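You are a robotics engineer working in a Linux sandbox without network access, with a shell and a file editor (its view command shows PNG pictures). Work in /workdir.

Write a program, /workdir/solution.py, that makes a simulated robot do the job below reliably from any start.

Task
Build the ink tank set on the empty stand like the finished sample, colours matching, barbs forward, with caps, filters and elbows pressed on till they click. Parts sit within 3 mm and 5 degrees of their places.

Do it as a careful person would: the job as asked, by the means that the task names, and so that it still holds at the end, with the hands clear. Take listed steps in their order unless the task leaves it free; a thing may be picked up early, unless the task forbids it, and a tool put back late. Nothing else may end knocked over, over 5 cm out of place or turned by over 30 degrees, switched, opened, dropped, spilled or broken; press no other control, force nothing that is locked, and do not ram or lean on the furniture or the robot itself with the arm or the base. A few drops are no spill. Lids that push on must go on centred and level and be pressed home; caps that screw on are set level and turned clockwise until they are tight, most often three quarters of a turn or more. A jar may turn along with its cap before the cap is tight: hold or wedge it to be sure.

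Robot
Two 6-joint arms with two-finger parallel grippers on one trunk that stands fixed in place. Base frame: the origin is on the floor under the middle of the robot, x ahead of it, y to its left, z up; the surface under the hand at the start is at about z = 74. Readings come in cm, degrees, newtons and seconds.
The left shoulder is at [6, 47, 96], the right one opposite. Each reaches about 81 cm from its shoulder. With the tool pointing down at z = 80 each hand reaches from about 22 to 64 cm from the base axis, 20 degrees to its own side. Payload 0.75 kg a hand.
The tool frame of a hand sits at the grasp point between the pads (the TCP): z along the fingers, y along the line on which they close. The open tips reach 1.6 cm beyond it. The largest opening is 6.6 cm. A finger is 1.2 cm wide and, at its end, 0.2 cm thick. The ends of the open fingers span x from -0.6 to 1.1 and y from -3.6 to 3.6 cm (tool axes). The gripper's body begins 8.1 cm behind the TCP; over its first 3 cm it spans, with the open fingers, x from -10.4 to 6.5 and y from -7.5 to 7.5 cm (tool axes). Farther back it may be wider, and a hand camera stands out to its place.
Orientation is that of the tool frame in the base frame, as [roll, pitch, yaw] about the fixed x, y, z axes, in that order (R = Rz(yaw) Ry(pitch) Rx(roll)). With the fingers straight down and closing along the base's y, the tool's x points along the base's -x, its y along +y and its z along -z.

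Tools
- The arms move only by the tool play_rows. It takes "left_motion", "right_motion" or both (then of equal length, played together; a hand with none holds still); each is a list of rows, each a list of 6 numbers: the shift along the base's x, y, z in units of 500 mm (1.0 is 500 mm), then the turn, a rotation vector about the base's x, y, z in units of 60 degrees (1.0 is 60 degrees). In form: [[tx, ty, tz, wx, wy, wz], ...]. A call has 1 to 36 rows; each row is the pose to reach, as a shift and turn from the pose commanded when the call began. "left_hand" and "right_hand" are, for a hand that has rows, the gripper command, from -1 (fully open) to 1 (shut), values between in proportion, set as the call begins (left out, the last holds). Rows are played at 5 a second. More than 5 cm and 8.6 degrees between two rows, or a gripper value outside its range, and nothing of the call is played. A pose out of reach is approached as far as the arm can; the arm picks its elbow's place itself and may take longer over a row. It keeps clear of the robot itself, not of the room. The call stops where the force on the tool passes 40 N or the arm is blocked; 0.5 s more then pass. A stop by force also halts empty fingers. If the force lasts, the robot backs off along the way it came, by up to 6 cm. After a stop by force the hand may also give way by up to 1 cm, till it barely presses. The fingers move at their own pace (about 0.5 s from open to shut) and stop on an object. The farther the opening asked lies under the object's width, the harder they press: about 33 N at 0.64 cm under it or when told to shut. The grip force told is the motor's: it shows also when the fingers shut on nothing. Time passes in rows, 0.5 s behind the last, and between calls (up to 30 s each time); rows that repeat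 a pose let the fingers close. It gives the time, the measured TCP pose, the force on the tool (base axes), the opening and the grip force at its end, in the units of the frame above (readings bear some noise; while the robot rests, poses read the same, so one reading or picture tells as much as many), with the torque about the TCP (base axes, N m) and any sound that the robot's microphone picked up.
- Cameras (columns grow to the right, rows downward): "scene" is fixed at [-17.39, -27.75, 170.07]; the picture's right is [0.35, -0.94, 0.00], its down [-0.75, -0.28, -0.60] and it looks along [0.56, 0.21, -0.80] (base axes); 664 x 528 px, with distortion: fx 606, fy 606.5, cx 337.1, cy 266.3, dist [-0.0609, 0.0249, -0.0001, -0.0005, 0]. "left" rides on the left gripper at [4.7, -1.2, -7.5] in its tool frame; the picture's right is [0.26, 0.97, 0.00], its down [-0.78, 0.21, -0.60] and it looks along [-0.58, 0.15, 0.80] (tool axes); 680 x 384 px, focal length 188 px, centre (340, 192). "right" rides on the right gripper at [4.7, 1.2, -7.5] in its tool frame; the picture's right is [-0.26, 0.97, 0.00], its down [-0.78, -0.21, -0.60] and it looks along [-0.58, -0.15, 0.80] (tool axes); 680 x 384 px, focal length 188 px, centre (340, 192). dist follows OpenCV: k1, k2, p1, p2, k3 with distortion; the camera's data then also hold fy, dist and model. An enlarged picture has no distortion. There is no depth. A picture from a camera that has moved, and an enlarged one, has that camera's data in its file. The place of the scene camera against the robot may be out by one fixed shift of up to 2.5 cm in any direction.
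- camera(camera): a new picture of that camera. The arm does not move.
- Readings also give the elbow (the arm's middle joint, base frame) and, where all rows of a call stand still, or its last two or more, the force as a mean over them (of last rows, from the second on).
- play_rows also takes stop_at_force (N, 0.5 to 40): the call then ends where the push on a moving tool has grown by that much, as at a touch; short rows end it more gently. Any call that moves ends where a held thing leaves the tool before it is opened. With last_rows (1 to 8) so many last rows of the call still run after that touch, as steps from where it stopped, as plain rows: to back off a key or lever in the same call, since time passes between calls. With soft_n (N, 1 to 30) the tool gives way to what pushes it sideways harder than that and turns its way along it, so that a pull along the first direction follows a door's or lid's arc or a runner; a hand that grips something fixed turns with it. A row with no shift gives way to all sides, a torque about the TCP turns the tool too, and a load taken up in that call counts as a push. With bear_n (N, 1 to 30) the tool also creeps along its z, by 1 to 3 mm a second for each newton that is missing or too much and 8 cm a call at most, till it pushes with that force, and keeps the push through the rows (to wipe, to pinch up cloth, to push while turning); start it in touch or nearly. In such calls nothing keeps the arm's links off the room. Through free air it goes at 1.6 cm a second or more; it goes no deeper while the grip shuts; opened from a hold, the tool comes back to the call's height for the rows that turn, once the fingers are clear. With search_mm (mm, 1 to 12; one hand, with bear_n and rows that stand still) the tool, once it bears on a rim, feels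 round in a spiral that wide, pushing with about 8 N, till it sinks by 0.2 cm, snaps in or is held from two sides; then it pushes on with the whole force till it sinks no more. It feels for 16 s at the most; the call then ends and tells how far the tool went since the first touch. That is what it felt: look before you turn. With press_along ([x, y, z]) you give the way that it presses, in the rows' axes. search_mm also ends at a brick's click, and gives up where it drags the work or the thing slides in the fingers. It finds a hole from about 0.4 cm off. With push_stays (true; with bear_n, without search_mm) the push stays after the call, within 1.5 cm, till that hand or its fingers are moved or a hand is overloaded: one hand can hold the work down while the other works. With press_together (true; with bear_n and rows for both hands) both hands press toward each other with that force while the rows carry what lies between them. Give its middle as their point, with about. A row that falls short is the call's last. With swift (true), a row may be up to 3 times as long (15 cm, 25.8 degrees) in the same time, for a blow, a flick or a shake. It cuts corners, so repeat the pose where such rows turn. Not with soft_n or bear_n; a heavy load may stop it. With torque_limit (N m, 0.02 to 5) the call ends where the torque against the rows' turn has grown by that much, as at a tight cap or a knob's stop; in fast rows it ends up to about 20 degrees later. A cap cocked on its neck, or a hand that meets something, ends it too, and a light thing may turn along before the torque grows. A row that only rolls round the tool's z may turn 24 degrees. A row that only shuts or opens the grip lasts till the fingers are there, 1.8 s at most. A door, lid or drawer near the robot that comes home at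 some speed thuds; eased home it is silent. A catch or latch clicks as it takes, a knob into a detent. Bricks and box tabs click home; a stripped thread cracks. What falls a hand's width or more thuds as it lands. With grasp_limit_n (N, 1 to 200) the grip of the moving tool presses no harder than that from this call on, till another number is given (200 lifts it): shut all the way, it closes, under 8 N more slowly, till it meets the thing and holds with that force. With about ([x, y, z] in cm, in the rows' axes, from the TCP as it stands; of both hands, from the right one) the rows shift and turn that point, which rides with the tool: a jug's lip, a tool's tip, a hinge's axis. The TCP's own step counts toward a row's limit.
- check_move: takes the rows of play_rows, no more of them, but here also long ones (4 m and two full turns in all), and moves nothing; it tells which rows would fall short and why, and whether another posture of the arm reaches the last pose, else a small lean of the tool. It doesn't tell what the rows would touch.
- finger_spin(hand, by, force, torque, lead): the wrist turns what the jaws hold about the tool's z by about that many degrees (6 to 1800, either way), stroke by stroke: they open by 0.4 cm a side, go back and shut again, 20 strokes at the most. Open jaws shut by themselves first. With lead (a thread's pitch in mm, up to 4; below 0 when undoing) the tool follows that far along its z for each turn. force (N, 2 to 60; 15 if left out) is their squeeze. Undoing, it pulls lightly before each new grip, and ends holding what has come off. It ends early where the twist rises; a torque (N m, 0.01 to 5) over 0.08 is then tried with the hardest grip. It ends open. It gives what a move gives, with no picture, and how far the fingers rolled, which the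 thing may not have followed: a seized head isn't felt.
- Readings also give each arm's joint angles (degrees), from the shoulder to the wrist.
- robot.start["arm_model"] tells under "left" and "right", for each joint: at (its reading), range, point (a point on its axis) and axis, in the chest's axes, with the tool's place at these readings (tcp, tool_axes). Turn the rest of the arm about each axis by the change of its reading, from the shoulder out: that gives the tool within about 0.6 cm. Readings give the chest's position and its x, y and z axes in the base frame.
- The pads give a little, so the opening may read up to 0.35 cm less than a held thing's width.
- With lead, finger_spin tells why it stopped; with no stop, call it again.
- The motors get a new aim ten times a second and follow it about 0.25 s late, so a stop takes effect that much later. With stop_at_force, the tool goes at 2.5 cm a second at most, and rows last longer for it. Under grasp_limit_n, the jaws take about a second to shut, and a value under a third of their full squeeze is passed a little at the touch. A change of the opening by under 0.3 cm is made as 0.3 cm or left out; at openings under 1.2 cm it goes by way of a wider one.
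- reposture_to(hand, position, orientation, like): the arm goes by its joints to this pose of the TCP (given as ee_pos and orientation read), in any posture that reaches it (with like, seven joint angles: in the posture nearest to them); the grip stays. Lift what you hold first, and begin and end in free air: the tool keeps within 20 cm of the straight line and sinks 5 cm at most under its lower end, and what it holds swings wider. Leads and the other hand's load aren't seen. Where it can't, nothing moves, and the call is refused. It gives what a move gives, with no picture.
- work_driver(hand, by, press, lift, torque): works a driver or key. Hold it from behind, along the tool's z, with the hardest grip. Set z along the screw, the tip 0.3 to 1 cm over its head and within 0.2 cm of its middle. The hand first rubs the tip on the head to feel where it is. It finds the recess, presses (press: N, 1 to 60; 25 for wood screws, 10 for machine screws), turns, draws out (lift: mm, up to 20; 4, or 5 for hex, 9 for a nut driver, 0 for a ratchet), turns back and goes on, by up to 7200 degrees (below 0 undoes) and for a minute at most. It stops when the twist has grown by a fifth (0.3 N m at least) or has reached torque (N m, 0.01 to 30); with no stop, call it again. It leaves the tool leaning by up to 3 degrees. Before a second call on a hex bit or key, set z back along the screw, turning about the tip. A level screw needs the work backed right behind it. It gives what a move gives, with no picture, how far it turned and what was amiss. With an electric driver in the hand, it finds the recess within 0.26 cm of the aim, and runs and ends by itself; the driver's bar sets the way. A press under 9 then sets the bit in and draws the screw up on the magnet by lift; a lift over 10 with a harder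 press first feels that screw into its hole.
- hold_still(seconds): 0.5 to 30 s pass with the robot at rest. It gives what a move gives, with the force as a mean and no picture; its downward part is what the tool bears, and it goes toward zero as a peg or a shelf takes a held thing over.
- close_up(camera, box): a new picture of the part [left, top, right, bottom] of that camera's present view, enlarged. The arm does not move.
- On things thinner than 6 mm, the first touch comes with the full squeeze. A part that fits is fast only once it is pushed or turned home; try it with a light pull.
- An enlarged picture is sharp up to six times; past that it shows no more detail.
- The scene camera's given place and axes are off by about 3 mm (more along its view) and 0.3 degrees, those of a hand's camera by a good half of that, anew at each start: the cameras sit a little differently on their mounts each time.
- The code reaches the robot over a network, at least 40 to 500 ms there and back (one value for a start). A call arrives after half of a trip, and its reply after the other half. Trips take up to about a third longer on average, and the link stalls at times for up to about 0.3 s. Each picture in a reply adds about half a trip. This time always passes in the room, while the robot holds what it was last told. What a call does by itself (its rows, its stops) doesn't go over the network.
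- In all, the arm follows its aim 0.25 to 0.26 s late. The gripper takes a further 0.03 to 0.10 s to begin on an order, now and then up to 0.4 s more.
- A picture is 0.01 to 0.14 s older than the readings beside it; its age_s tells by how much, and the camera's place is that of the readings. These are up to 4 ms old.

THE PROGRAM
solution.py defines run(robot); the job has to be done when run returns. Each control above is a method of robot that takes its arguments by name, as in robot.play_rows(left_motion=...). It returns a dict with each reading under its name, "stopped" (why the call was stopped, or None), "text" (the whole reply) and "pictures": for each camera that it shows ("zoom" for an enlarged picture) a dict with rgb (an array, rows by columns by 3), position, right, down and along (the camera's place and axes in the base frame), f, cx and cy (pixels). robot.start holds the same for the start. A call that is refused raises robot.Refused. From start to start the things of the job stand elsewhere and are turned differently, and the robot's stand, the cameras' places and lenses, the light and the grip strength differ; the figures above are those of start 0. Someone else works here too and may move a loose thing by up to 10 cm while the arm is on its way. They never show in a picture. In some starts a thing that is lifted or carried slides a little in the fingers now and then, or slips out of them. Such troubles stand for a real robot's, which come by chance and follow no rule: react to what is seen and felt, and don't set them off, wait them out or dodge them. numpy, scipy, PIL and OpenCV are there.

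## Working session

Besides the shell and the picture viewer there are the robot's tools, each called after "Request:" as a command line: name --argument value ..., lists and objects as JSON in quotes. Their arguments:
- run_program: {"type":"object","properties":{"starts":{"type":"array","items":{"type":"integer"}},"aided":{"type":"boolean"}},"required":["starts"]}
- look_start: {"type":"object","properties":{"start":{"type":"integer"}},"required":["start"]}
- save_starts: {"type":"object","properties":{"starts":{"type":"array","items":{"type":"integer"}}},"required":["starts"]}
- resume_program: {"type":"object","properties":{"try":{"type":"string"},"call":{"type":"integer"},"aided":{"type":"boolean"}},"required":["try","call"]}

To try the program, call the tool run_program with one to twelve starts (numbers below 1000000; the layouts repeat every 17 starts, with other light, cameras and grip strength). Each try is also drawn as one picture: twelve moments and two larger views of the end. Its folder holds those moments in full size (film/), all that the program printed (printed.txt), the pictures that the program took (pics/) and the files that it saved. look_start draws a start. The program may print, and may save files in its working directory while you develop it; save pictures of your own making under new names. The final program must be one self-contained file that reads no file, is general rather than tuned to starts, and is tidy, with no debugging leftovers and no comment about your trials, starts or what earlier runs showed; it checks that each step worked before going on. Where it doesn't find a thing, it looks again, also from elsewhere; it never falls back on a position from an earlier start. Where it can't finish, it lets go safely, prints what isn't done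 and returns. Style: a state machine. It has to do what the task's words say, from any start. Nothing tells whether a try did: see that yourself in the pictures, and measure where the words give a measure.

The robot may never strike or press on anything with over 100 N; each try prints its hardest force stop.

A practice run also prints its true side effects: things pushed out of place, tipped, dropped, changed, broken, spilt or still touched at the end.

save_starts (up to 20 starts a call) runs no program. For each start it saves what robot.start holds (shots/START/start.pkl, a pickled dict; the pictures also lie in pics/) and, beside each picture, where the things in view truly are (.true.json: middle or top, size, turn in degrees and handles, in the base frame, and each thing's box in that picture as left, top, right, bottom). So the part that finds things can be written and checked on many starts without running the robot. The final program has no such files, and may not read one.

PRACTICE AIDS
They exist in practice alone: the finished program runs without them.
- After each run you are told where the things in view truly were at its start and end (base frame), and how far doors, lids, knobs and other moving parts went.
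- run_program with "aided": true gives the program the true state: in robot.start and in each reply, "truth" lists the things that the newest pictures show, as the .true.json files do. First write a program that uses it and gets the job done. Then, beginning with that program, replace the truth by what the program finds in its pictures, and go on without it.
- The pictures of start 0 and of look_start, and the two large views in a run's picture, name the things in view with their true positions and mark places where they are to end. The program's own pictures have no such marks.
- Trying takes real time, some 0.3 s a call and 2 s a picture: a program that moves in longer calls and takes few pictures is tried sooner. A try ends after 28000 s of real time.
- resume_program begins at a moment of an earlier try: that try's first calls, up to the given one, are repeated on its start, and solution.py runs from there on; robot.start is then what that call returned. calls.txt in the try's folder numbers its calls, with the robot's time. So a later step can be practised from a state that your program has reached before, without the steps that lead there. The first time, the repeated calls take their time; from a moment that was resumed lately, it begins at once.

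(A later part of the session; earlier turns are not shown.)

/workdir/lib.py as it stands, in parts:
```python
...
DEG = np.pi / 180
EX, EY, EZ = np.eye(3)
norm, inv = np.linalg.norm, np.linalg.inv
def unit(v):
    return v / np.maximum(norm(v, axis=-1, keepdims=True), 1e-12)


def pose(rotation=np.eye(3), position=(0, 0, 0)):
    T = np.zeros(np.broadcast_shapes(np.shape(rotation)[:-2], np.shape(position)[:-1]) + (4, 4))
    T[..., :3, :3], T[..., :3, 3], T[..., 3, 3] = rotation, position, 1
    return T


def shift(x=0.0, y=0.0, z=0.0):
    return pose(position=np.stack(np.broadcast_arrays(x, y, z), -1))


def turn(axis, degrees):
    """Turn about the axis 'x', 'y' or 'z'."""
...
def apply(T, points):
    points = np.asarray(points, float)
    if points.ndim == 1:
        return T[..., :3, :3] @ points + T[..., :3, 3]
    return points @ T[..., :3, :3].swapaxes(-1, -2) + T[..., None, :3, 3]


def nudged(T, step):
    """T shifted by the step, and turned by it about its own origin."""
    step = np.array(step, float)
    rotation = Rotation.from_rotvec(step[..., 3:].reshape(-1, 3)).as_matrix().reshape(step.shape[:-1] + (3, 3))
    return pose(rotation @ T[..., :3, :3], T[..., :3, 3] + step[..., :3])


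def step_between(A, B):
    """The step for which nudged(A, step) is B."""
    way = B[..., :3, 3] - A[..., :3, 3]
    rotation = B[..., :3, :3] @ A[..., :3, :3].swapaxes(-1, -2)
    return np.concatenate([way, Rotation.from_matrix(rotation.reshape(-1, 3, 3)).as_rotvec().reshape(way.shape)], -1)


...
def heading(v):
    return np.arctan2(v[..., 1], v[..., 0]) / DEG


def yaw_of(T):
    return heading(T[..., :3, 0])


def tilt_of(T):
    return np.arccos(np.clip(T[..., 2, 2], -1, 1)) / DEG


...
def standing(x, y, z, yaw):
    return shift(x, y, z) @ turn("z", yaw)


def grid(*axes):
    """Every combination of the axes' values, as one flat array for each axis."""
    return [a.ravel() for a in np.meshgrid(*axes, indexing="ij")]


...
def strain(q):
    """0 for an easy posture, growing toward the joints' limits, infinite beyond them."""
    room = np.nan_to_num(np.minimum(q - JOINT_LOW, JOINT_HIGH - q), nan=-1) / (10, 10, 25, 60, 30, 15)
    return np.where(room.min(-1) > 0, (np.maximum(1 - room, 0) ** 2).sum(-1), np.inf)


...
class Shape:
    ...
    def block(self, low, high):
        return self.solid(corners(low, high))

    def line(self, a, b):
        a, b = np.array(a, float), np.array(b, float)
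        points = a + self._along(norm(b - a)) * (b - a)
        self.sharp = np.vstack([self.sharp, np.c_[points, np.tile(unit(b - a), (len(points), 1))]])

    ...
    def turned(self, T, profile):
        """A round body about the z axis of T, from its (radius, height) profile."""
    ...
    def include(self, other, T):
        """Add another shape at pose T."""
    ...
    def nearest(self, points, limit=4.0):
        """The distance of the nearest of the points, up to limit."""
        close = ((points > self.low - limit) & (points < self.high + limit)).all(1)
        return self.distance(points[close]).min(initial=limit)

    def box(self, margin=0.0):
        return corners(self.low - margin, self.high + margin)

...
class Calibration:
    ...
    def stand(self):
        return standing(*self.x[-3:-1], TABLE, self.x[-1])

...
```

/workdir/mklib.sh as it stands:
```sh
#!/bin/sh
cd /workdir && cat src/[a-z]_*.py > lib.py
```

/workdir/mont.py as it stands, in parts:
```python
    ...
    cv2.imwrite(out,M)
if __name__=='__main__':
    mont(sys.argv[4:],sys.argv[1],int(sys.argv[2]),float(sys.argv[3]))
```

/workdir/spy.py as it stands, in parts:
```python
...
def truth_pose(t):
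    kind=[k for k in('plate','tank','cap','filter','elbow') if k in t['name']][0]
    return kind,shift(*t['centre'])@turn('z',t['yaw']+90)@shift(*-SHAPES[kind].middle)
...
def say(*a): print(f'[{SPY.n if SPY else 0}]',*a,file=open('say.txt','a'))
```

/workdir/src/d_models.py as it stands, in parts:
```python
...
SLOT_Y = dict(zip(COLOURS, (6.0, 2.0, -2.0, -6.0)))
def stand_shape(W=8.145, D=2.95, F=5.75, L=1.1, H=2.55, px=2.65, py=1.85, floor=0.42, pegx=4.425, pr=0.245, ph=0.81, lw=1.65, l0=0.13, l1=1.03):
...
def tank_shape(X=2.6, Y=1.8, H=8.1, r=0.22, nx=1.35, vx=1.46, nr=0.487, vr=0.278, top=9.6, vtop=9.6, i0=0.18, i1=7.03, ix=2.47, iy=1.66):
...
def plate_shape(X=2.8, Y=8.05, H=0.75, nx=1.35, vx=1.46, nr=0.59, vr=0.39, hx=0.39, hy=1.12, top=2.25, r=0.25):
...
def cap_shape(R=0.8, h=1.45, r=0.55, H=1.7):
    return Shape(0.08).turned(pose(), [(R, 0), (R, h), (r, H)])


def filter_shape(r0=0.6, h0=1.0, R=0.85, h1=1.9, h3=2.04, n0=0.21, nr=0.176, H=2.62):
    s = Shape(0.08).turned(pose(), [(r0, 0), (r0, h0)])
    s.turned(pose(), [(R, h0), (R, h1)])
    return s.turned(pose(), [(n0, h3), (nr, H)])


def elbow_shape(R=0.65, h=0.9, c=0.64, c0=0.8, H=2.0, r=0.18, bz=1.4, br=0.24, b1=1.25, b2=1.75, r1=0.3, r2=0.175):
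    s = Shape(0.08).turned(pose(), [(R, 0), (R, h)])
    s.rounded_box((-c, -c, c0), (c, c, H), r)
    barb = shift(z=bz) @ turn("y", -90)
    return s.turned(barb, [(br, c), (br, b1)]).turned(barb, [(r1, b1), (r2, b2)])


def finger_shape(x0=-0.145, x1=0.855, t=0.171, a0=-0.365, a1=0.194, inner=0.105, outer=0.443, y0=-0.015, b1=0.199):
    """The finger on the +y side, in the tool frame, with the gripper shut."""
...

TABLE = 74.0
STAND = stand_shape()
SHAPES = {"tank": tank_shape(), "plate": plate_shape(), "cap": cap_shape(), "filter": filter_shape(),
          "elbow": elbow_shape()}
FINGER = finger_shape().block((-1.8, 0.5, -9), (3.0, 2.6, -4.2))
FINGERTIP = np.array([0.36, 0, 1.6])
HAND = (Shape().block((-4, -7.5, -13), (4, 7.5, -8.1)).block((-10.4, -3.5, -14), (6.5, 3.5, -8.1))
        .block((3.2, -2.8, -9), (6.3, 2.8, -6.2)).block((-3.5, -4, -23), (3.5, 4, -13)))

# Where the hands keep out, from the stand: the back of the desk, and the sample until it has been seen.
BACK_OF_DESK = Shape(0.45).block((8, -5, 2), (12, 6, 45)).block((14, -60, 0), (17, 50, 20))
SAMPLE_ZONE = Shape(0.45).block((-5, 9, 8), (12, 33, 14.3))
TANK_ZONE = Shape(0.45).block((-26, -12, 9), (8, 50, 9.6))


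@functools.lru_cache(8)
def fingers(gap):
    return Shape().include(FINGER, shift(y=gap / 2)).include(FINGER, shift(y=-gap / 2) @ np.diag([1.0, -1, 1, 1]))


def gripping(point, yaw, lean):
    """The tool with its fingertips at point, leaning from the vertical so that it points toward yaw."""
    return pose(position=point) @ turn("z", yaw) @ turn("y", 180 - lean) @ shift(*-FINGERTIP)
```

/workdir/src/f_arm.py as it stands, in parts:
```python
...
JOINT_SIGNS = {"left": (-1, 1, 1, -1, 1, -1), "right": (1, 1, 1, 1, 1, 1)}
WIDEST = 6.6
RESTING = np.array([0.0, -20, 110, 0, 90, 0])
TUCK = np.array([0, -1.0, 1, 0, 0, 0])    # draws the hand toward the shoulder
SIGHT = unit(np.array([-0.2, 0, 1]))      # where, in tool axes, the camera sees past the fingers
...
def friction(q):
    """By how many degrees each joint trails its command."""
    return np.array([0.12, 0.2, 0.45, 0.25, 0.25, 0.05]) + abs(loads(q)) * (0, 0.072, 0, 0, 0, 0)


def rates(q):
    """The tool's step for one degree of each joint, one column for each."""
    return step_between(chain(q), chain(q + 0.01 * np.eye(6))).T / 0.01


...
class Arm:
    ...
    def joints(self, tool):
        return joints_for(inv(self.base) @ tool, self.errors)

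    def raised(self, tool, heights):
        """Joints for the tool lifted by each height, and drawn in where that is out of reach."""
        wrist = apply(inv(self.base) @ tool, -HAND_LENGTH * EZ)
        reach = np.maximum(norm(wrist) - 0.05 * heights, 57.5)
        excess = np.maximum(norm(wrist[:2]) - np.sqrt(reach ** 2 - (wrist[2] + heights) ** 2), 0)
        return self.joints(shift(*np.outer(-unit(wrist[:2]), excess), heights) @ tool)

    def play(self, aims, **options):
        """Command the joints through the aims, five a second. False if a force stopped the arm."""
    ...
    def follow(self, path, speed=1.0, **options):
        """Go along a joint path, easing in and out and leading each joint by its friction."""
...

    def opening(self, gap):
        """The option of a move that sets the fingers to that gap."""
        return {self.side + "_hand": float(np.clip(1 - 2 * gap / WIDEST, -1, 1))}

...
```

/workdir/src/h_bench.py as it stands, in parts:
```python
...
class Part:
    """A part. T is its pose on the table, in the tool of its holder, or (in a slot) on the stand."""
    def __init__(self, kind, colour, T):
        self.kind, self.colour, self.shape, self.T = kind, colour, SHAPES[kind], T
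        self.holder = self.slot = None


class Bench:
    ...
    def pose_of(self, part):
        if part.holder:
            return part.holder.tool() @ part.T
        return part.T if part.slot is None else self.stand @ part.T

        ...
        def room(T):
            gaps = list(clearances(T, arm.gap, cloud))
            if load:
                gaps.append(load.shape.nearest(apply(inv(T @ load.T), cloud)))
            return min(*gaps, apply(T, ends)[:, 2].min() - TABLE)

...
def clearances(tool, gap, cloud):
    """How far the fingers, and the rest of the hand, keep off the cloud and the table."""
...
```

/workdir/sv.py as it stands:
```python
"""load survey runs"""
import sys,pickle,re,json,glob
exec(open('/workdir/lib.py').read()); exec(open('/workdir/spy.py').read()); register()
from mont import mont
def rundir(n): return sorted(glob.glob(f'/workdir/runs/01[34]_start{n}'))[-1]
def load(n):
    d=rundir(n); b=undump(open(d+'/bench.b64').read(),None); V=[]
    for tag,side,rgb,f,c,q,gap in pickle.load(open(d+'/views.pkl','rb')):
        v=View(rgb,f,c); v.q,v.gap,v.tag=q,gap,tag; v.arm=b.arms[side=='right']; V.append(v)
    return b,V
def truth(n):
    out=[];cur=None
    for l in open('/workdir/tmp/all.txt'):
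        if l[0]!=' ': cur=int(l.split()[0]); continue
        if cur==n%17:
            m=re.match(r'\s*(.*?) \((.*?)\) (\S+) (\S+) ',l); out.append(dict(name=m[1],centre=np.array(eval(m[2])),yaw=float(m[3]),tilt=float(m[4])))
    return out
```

```bash
cd /workdir; python3 - <<'E'
import re
s=open('src/d_models.py').read()
a=s.index('TABLE = 74.0'); b=s.index('@functools.lru_cache(8)')
s=s[:a]+'''TABLE = 74.0
STAND = stand_shape()
SHAPES = {"tank": tank_shape(), "plate": plate_shape(), "cap": cap_shape(), "filter": filter_shape(),
          "elbow": elbow_shape()}
FINGER = finger_shape().block((-1.8, 0.5, -9), (3.0, 2.6, -4.2))
FINGERTIP = np.array([0.36, 0, 1.6])
HAND = (Shape().block((-4, -7.5, -13), (4, 7.5, -8.1)).block((-10.4, -3.5, -14), (6.5, 3.5, -8.1))
        .block((3.2, -2.8, -9), (6.3, 2.8, -6.2)).block((-3.5, -4, -23), (3.5, 4, -13)))
TRUNK = Shape(0.45).block((12, -60, 78), (15, 60, 84))

# The workplace, measured from the stand: where the hands keep out, and where loose parts can be.
FIXTURES = [Shape(0.45).block((8.5, -4, 4), (12, 5, 45)),    # monitor
            Shape(0.45).block((15, -60, 0), (17, 55, 20)),   # back of the desk
            Shape(0.45).block((-30, -65, 0), (15, -63, 30)),  # wall
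            Shape(0.3).block((4, -17.5, 0), (10, -11.5, 6)),  # funnel
            Shape(0.3).block((3.3, -39.2, 0), (11, -31.2, 10)),  # glass
            Shape(0.3).block((4, -53, 0), (15, -43, 4.5)),   # socket
            Shape(0.3).block((3.5, 33, 0), (15, 54, 7))]     # printer's tray
SAMPLE_ZONE = Shape(0.45).block((-5, 9, 8), (12, 33, 14.3))
TANK_ZONE = Shape(0.45).block((-26, -12, 9), (8, 50, 9.6))


'''+s[b:]
s+='''class Kind:
    """A kind of part: how it can be gripped, how it can lie, and where it goes on the stand.

    holds: (point, yaws, greatest lean, width, cost). rests: turns from upright that it can lie in.
    seat: x and z of its place on the stand; entry: how far above that it meets its counterpart.
    """

    def __init__(self, name, holds, rests, seat, entry, is_round=False, clicks=False, post=None):
        self.name, self.shape, self.seat, self.entry = name, SHAPES[name], seat, entry
        self.is_round, self.clicks, self.post = is_round, clicks, post
        self.spins = turn("z", np.arange(0, 360, 15 if is_round else 360))
        self.rests = np.array([shift(z=-apply(T, self.shape.vertices)[:, 2].min()) @ T for T in [pose()] + rests])
        grasps = [(gripping(point, yaw, lean) @ shift(z=BITE), width, cost)
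                  for point, yaws, most, width, cost in holds for yaw in yaws for lean in range(-most, most + 1, 10)]
        self.grasps, self.widths, self.costs = (np.array(column) for column in zip(*grasps))


def post_shape(radius):
    """What shows of a neck or a vent above the plate."""
    return Shape(0.05).turned(pose(), [(radius, -0.75), (radius, 0.75)]).block((-1, -1, -0.8), (1, 1, 0))


BITE = 0.25
SIDEWAYS, BACKWARD = [turn("x", 90), turn("x", -90)], [turn("y", 90)]
TANK = Kind("tank", [((0, 0, 7.0), (-90, 90), 170, 5.2, 0.0), ((0, 0, 7.0), (0, 180), 170, 3.6, 0.0),
                     ((-1.35, 0, 8.9), range(0, 360, 15), 50, 0.97, 1.5)],
            SIDEWAYS + BACKWARD + [turn("y", -90)], (0, 0.42), 2.13)
PLATE = Kind("plate", [((0, 0, 1.5), (-90, 90), 60, 0.78, 0.0), ((0, 0, 1.5), (0, 180), 60, 2.24, 0.5)],
             [], (0, 8.52), 1.5)
CAP = Kind("cap", [((0, 0, 0.9), (0,), 180, 1.6, 0.0)], BACKWARD + [turn("y", 180)], (-1.35, 9.27), 0.75,
           is_round=True, clicks=True, post=post_shape(0.487))
FILTER = Kind("filter", [((0, 0, 1.5), (0,), 170, 1.7, 0.0)], BACKWARD, (1.46, 9.27), 0.75,
              is_round=True, clicks=True, post=post_shape(0.278))
ELBOW = Kind("elbow", [((0, 0, 1.4), (0, 180), 180, 1.3, 0.0), ((0, 0, 0.6), (-90, 90), 170, 1.3, 2.5)],
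             SIDEWAYS + BACKWARD + [turn("y", 180)], (-4.425, 1.2), 0.84, clicks=True)
KINDS = (TANK, PLATE, CAP, FILTER, ELBOW)


class Slot:
    """A place in the set. T is its pose on the stand."""

    def __init__(self, kind, colour, y):
        self.kind, self.colour, self.T = kind, colour, shift(kind.seat[0], y, kind.seat[1])

    def __str__(self):
        return f"{self.colour} {self.kind.name}"


def all_slots():
    """The places of the set, in the order of building."""
    def row(kind, colour=None):
        return [Slot(kind, colour or name, SLOT_Y[name]) for name in ("red", "blue", "yellow", "black")]

    return row(TANK) + [Slot(PLATE, "black", 0)] + row(CAP) + row(FILTER, "white") + row(ELBOW)


def set_shape(slots):
    """The stand with those places filled."""
    shape = Shape().include(STAND, pose())
    for slot in slots:
        shape.include(slot.kind.shape, slot.T)
    return shape


'''
open('src/d_models.py','w').write(s)

s=open('src/f_arm.py').read()
s=s.replace('''    def opening(self, gap):''','''    def line(self, goal, speed=0.5, **options):
        """Move the tool straight to the pose goal."""
        tool = self.tool()
        path = self.joints(nudged(tool, np.linspace(0, 1, 9)[1:, None] * step_between(tool, goal)))
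        return self.follow(path, speed, **options)

    def rise(self, height, speed=0.5):
        return self.follow(self.raised(self.tool(), np.linspace(0, height, 9)[1:]), speed)

    def swing_axes(self, point):
        """At a point of the tool: outward from the shoulder, sideways, and the way that the shoulder lifts it."""
        outward = unit(apply(self.tool(), point) - self.base[:3, 3])
        sideways = unit(np.cross(EZ, outward))
        return np.array([outward, sideways, np.cross(outward, sideways)])

    def swing(self, point, cm):
        """The change of the joints that lowers a point of the tool with the shoulder alone."""
        return np.eye(6)[1] * cm / norm((apply(self.tool(), point) - self.base[:3, 3])[:2]) / DEG

    def stir(self, point, radii, changes):
        """Change the command while it circles, which frees the joints from their friction."""
        angle = 2.2 * np.arange(len(radii))
        circle = np.c_[radii * np.cos(angle), radii * np.sin(angle), 0 * angle] @ self.swing_axes(point)
        return self.play(self.aim + changes + circle @ inv(rates(self.q))[:, :3].T)

    def settle(self, goal, point):
        """Bring a point of the tool to within 0.3 mm of the arc that leads down through its goal."""
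        axes = self.swing_axes(point)
        log = []  #D
        for _ in range(8):
            miss = axes @ (apply(goal, point) - apply(self.tool(), point))
            log.append(round(norm(miss[:2]) * 10, 1))  #D
            if norm(miss[:2]) > 0.3 or abs(miss[2]) > 0.2:
                self.follow([self.joints(goal)], 0.3)
                self.play([self.q])
            elif norm(miss[:2]) > 0.03:
                change = self.joints(shift(*miss[:2] @ axes[:2]) @ self.tool()) - self.q
                self.stir(point, np.r_[np.linspace(0.35, 0.1, 9), 0], 0.7 * change)
            else:
                break
        say("  settle", *log, miss * 10, step_between(goal, self.tool())[3:] / DEG)  #D

    def sink(self, point, cm, rows, radius=0.0):
        """Lower a point of the tool with the shoulder, feeling round by radius on the way."""
        lead = np.eye(6)[1] * (friction(self.q) - self.aim + self.q)
        changes = np.vstack([0.6 * lead, lead + np.outer(np.linspace(0, 1, rows + 1), self.swing(point, cm))])
        return self.stir(point, np.r_[0, np.full(rows, radius), 0], changes)

    def push(self, point, force):
        """Lead the joints so that a point of the tool, which is in touch, pushes with that force."""
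        levers = (apply(self.tool(self.q + 0.01 * np.eye(6)), point) - apply(self.tool(), point)) / DEG
        torques = levers @ force
        aim = self.q + torques / STIFFNESS + 0.7 * np.clip(torques, -1, 1) * friction(self.q)
        return self.play(np.linspace(self.aim, aim, 5)[[1, 2, 3, 4, 4, 4]])

    def opening(self, gap):''')
s=s.replace('WIDEST = 6.6\n','WIDEST = 6.6\nSTIFFNESS = np.array([1.3, 5.8, 5.8, 0.95, 2.0, 0.3])  # N m for each degree of lead\n')
open('src/f_arm.py','w').write(s)

s=open('src/h_bench.py').read()
s=s.replace('kind, colour, SHAPES[kind], T','kind, colour, kind.shape, T')
open('src/h_bench.py','w').write(s)
E
cat > src/k_plan.py <<'E'
# ----------------------------------------------------------------------------
# Planning. The stand is so far out that the hands must lean to reach it, and a
# hand cannot lean every way. So a part is often set down on the way, turned or
# stood up, and taken anew by the same hand or by the other.
# ----------------------------------------------------------------------------

MOVE_COST = 2.5
SPARE_GAPS = (1.4, 0.9, 0.5)  # by how much the fingers open beyond the part's width


class Move:
    """One hand's move of a part from the pose start to the pose end, with the gaps to open to."""

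    def __init__(self, arm, grasp, width, start, end, gaps, final):
        self.arm, self.grasp, self.width, self.start, self.end = arm, grasp, width, start, end
        (self.start_gap, self.end_gap), self.final = gaps, final


def free_spots(bench, part, cloud):
    """Poses in which the part may be put down in between."""
    kind, here = part.kind, bench.pose_of(part)
    rests = kind.rests if tilt_of(here) > 25 else kind.rests[:1]
    spots = apply(bench.room, np.stack(grid((-20, -16.5, -13, -9.5), np.arange(-22, 43, 4), 0), 1))
    middle = apply(here, kind.shape.middle)
    spots = spots[(abs(spots[:, 1]) < 19) | (abs(spots[:, 1] - middle[1]) < 7)]
    low = cloud[cloud[:, 2] < TABLE + 12]
    poses = []
    for spot, (k, rest) in itertools.product(spots, enumerate(rests)):
        near = low[norm(low[:, :2] - spot[:2], axis=1) < kind.shape.radius + 3]
        for yaw in (0,) if kind.is_round and k == 0 else range(0, 360, 30):
            T = standing(*spot, yaw) @ shift(*-apply(rest, kind.shape.middle)[:2]) @ rest
            on_table = apply(inv(bench.room) @ T, kind.shape.box())[:, 0].min() > -24
            if on_table and kind.shape.nearest(apply(inv(T), near)) > 1.6:
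                poses.append(T)
    return poses


def posture_costs(arms, tools):
    """For each tool pose and each arm, how awkward it is."""
    costs = np.full(tools.shape[:-2] + (len(arms),), np.inf)
    down = tools[..., 2, 2] < -np.cos(63 * DEG)
    lean = ((180 - tilt_of(tools[down])) / 55) ** 2
    costs[down] = np.stack([3 * strain(arm.joints(tools[down])) + lean for arm in arms], 1)
    return costs


def finger_room(tool, width, cloud, own):
    """The cost of a grasp's tightness, and the gap to open to."""
    best = np.inf, 0
    for k, spare in enumerate(SPARE_GAPS):
        gap = min(width + spare, WIDEST)
        to_fingers, to_hand = clearances(tool, gap, cloud)
        if to_hand > 0.6 and min(to_fingers, *clearances(tool, gap, own)) > 0.1:
            best = min(best, (0.7 * k + 8 * max(0.4 - to_fingers, 0) + 1.5 * max(2 - to_hand, 0), gap))
    return best


def plan_move(bench, part, slot):
    """The first move of the cheapest way of the part to its slot, or None if there is none."""
    kind, cloud, arms = part.kind, bench.cloud(but=part), bench.arms
    poses = np.array([bench.pose_of(part), bench.stand @ slot.T] + free_spots(bench, part, cloud))[:, None] @ kind.spins
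    grasps, widths, extra = kind.grasps, kind.widths, kind.costs
    if part.holder:
        grasps, widths, extra = np.r_[[inv(part.T)], grasps], np.r_[part.holder.gap + 0.1, widths], np.r_[0, extra]
    cost = posture_costs(arms, poses[:, :, None] @ grasps) + extra[:, None] / 2  # by place, spin, grasp, arm
    gaps = {}
    if part.holder:
        held = 0, 0, 0, arms.index(part.holder)
        cost[0], cost[held], gaps[held] = np.inf, 0, 0
    while True:
        least = cost.min(1).reshape(len(poses), -1)  # by place and hold
        remaining = np.where(np.arange(len(poses)) == 1, 0, np.inf)
        for _ in range(5):
            onward = (least[1:] + remaining[1:, None]).min(0) + MOVE_COST
            remaining = np.minimum(remaining, (least + onward).min(1))
        if np.isinf(remaining[0]):
            return None
        stops, place = [], 0
        while place != 1:
            hold = np.argmin(least[place] + onward)
            grasp, arm = divmod(hold, len(arms))
            for place in (place, 1 + np.argmin(least[1:, hold] + remaining[1:])):
                stops.append((place, np.argmin(cost[place, :, grasp, arm]), grasp, arm))
        unchecked = set(stops) - set(gaps)
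        if not unchecked:
            break
        for stop in unchecked:
            T, grasp = poses[stop[:2]], stop[2]
            tightness, gaps[stop] = finger_room(T @ grasps[grasp], widths[grasp], cloud, apply(T, kind.shape.surface))
            cost[stop] += tightness
    say("  plan", slot, f"{remaining[0]:.1f}", len(gaps), *[f"{'>' if k % 2 else '| ' + arms[s[3]].side[0] + str(widths[s[2]].round(1))} {poses[s[:2]][:2, 3].round()} h{heading((poses[s[:2]] @ grasps[s[2]])[:3, 1]) - 90:.0f} l{180 - tilt_of(poses[s[:2]] @ grasps[s[2]]):.0f} c{cost[s]:.1f}" for k, s in enumerate(stops)])  #D
    first, second = stops[:2]
    return Move(arms[first[3]], grasps[first[2]], widths[first[2]], poses[first[:2]], poses[second[:2]],
                (gaps[first], gaps[second]), second[0] == 1)


E
./mklib.sh; cat > t10.py <<'E'
import sv
from sv import *
sv.say=print
K={k.name:k for k in KINDS}
def setup(n):
    b,V=load(n); b.room=b.stand; sl=all_slots()
    b.others=[(s,b.room) for s in FIXTURES]+[(TRUNK,pose()),(set_shape(sl),b.room@shift(5.4,20.83,2.32))]
    for t in truth(n):
        k,T=truth_pose(t)
        if t['tilt']>45: T=shift(*t['centre'][:2],TABLE)@turn('z',t['yaw'])@K[k].rests[1]
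        b.parts.append(Part(K[k],t['name'].split()[0].replace('tank','black'),T))
    return b,sl
if __name__=='__main__':
  for n in map(int,sys.argv[1:]):
    b,sl=setup(n); print('layout',n); t=time.time()
    for s in sl:
        P=[p for p in b.parts if p.kind is s.kind and p.colour==s.colour and p.slot is None]
        if not P: continue
        p=P[0]; m=plan_move(b,p,s); p.slot=s; p.T=s.T
        if m is None: print('NONE',s)
    print(time.time()-t)
E
python3 t10.py 5
```

```text
layout 5
  plan red tank 5.2 4 | l1.0 [44. 30.] h-83 l40 c1.3 > [60.  1.] h-45 l40 c1.3
  plan blue tank 5.9 16 | l1.0 [52. 30.] h47 l40 c2.1 > [60.  5.] h-180 l40 c1.3
  plan yellow tank 7.7 4 | l3.6 [53. 21.] h19 l20 c0.1 > [40. -7.] h-60 l20 c0.1 | r1.0 [40. -7.] h-210 l30 c1.0 > [60. -3.] h-150 l30 c1.4
  plan black tank 4.6 14 | l1.0 [50. 44.] h-133 l30 c1.0 > [60.  9.] h-240 l30 c1.0
NONE black plate
  plan red cap 4.3 23 | r1.6 [ 50. -22.] h-70 l40 c1.0 > [59.  1.] h45 l40 c0.8
  plan blue cap 5.7 12 | r1.6 [ 43. -44.] h52 l0 c0.0 > [40. -7.] h0 l0 c0.0 | l1.6 [40. -7.] h90 l30 c0.3 > [59.  5.] h-240 l30 c0.4
  plan yellow cap 3.7 14 | r1.6 [ 54. -12.] h-199 l30 c0.4 > [59. -3.] h-150 l30 c0.7
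  plan black cap 5.6 5 | r1.6 [ 43. -20.] h-102 l0 c0.0 > [40. -7.] h0 l0 c0.0 | l1.6 [40. -7.] h90 l30 c0.3 > [59.  9.] h-195 l30 c0.3
  plan white filter 7.5 131 | r1.7 [ 61. -38.] h55 l20 c0.1 > [40.  1.] h0 l20 c0.1 | l1.7 [40.  1.] h15 l50 c1.1 > [62.  1.] h-15 l50 c1.1
  plan white filter 8.6 60 | r1.7 [ 38. -39.] h-41 l10 c0.0 > [40. -7.] h0 l10 c0.0 | l1.7 [40. -7.] h-15 l40 c0.5 > [62.  5.] h-15 l40 c3.0
  plan white filter 4.4 33 | r1.7 [ 53. -48.] h-87 l40 c1.3 > [62. -3.] h30 l40 c0.6
  plan white filter 5.6 4 | r1.7 [ 39. -29.] h76 l0 c0.0 > [40. -7.] h0 l0 c0.0 | l1.7 [40. -7.] h90 l30 c0.3 > [62.  9.] h-195 l30 c0.4
  plan red elbow 8.6 23 | r1.3 [ 38. -25.] h-189 l0 c0.0 > [41. -3.] h0 l0 c0.0 | l1.3 [41. -3.] h0 l50 c1.4 > [56.  1.] h-0 l50 c2.2
  plan blue elbow 6.0 7 | r1.3 [ 52. -36.] h62 l0 c0.0 > [41. -7.] h-30 l0 c0.0 | l1.3 [41. -7.] h-30 l30 c0.3 > [56.  5.] h-0 l30 c0.7
  plan black elbow 6.4 26 | r1.3 [ 60. -44.] h-217 l10 c1.1 > [41. -3.] h-60 l10 c0.0 | l1.3 [41. -3.] h-60 l20 c0.1 > [56.  9.] h-0 l20 c0.2
3.192901372909546
```

```bash
cd /workdir; cat > t11.py <<'E'
from t10 import *
b,sl=setup(5)
for s in sl[:4]:
    p=[p for p in b.parts if p.kind is s.kind and p.colour==s.colour][0]; p.slot=s;p.T=s.T
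p=[p for p in b.parts if p.kind is PLATE][0]; c=b.cloud(p); print(len(free_spots(b,p,c)),yaw_of(p.T))
for T in (p.T,b.stand@sl[4].T):
  C=posture_costs(b.arms,T@PLATE.grasps)
  for g in np.nonzero(np.isfinite(C).any(1))[0]: print(g,PLATE.widths[g],C[g],np.array(clearances(T@PLATE.grasps[g],PLATE.widths[g]+.9,c)),np.array(clearances(T@PLATE.grasps[g],PLATE.widths[g]+.9,apply(T,p.shape.surface))))
  print()
E
python3 t11.py | tail -32
```

```text
16 0.78 [0.42  inf] [1.01 4.  ] [0.32 4.  ]
17 0.78 [0.13  inf] [1.07 4.  ] [0.29 4.  ]
18 0.78 [0.03  inf] [1.14 4.  ] [0.41 4.  ]
19 0.78 [ 0. inf] [1.22 4.  ] [0.5 4. ]
20 0.78 [4.32  inf] [1.14 4.  ] [0.41 4.  ]
22 0.78 [ inf 2.91] [1.01 3.61] [0.32 4.  ]
23 0.78 [ inf 1.26] [0.97 3.44] [0.35 2.95]
24 0.78 [ inf 1.51] [0.94 1.78] [0.35 1.78]
25 0.78 [ inf 2.89] [0.92 0.11] [0.33 0.11]
31 2.24 [3.72  inf] [1.14 0.59] [0.49 4.  ]
32 2.24 [0.01  inf] [1.22 2.5 ] [0.5 4. ]
33 2.24 [0.03  inf] [1.14 3.3 ] [0.46 4.  ]
34 2.24 [0.13  inf] [1.07 4.  ] [0.41 4.  ]
35 2.24 [0.3  2.35] [1.01 4.  ] [0.4 4. ]
36 2.24 [0.53 1.12] [0.97 3.44] [0.32 3.44]
37 2.24 [1.02 1.43] [0.94 1.78] [0.23 1.78]
38 2.24 [1.8  2.84] [0.92 0.11] [0.18 0.11]
39 2.24 [1.78 3.31] [ 0.91 -3.12] [ 0.18 -3.12]
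40 2.24 [1.02 1.71] [ 0.93 -0.69] [ 0.23 -0.69]
41 2.24 [0.53 1.3 ] [0.96 1.8 ] [0.32 1.8 ]
42 2.24 [0.3  2.45] [1.01 4.  ] [0.4 4. ]
43 2.24 [0.13  inf] [1.07 4.  ] [0.41 4.  ]
44 2.24 [0.03  inf] [1.14 4.  ] [0.46 4.  ]
45 2.24 [ 0. inf] [1.22 4.  ] [0.5 4. ]
46 2.24 [2.48  inf] [1.14 4.  ] [0.49 4.  ]

37 2.24 [1.27  inf] [-0.12  4.  ] [0.23 4.  ]
38 2.24 [1.43  inf] [-0.15  4.  ] [0.18 4.  ]
39 2.24 [1.54  inf] [-0.26  4.  ] [0.18 4.  ]
40 2.24 [1.22  inf] [-0.12  4.  ] [0.23 4.  ]
41 2.24 [5.29  inf] [-0.08  4.  ] [0.32 4.  ]
```

```bash
cd /workdir; sed -i 's/((0, 0, 1.5), (0, 180), 60, 2.24, 0.5)/((0, 0, 1.85), (0, 180), 60, 2.24, 0.5)/; s/range(-most, most + 1, 10)/range(-most, most + 1, 5)/' src/d_models.py; sed -i 's/h{heading((poses\[s\[:2\]\] @ grasps\[s\[2\]\])\[:3, 1\]) - 90:.0f}/h{wrap(heading((poses[s[:2]] @ grasps[s[2]])[:3, 1]) - 90):.0f}/' src/k_plan.py; ./mklib.sh; python3 t10.py 5 | cut -c1-190
```

```text
layout 5
  plan red tank 5.1 4 | l1.0 [44. 30.] h112 l35 c1.3 > [60.  1.] h150 l35 c1.3
  plan blue tank 5.6 20 | l1.0 [52. 30.] h47 l35 c1.5 > [60.  5.] h180 l35 c1.6
  plan yellow tank 7.6 4 | l3.6 [53. 21.] h19 l20 c0.1 > [40. -7.] h-60 l20 c0.1 | r1.0 [40. -7.] h150 l35 c1.2 > [60. -3.] h-150 l35 c1.2
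  plan black tank 4.4 22 | l1.0 [50. 44.] h-133 l25 c1.0 > [60.  9.] h120 l25 c1.0
  plan black plate 6.9 16 | l2.2 [45.  6.] h8 l50 c1.3 > [60.  3.] h-0 l50 c3.2
  plan red cap 4.3 33 | r1.6 [ 50. -22.] h-70 l40 c1.0 > [59.  1.] h45 l40 c0.8
  plan blue cap 5.7 20 | r1.6 [ 43. -44.] h52 l0 c0.0 > [40. -7.] h0 l0 c0.0 | l1.6 [40. -7.] h90 l30 c0.3 > [59.  5.] h120 l30 c0.4
  plan yellow cap 3.6 27 | r1.6 [ 54. -12.] h86 l35 c0.7 > [59. -3.] h45 l35 c0.4
  plan black cap 5.4 4 | r1.6 [ 43. -20.] h-102 l0 c0.0 > [40. -7.] h0 l0 c0.0 | l1.6 [40. -7.] h105 l25 c0.2 > [59.  9.] h165 l25 c0.2
  plan white filter 7.1 183 | r1.7 [ 61. -38.] h10 l15 c0.1 > [40.  1.] h0 l15 c0.1 | l1.7 [40.  1.] h15 l45 c0.7 > [62.  1.] h-30 l45 c1.3
  plan white filter 8.2 98 | r1.7 [ 38. -39.] h-11 l5 c0.0 > [40. -3.] h135 l5 c0.0 | l1.7 [40. -3.] h0 l45 c0.7 > [62.  5.] h-0 l45 c2.5
  plan white filter 4.4 55 | r1.7 [ 53. -48.] h-87 l40 c1.3 > [62. -3.] h30 l40 c0.6
  plan white filter 5.6 4 | r1.7 [ 39. -29.] h76 l0 c0.0 > [40. -7.] h0 l0 c0.0 | l1.7 [40. -7.] h90 l30 c0.3 > [62.  9.] h165 l30 c0.4
  plan red elbow 8.1 4 | r1.3 [ 38. -25.] h171 l0 c0.0 > [41. -3.] h0 l0 c0.0 | l1.3 [41. -3.] h0 l45 c0.7 > [56.  1.] h-0 l45 c2.4
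  plan blue elbow 5.9 4 | r1.3 [ 52. -36.] h62 l0 c0.0 > [41. -3.] h0 l0 c0.0 | l1.3 [41. -3.] h-180 l35 c0.4 > [56.  5.] h180 l35 c0.5
  plan black elbow 6.4 48 | r1.3 [ 60. -44.] h143 l10 c1.1 > [41. -3.] h-60 l10 c0.0 | l1.3 [41. -3.] h-60 l20 c0.1 > [56.  9.] h-0 l20 c0.2
4.90968132019043
```

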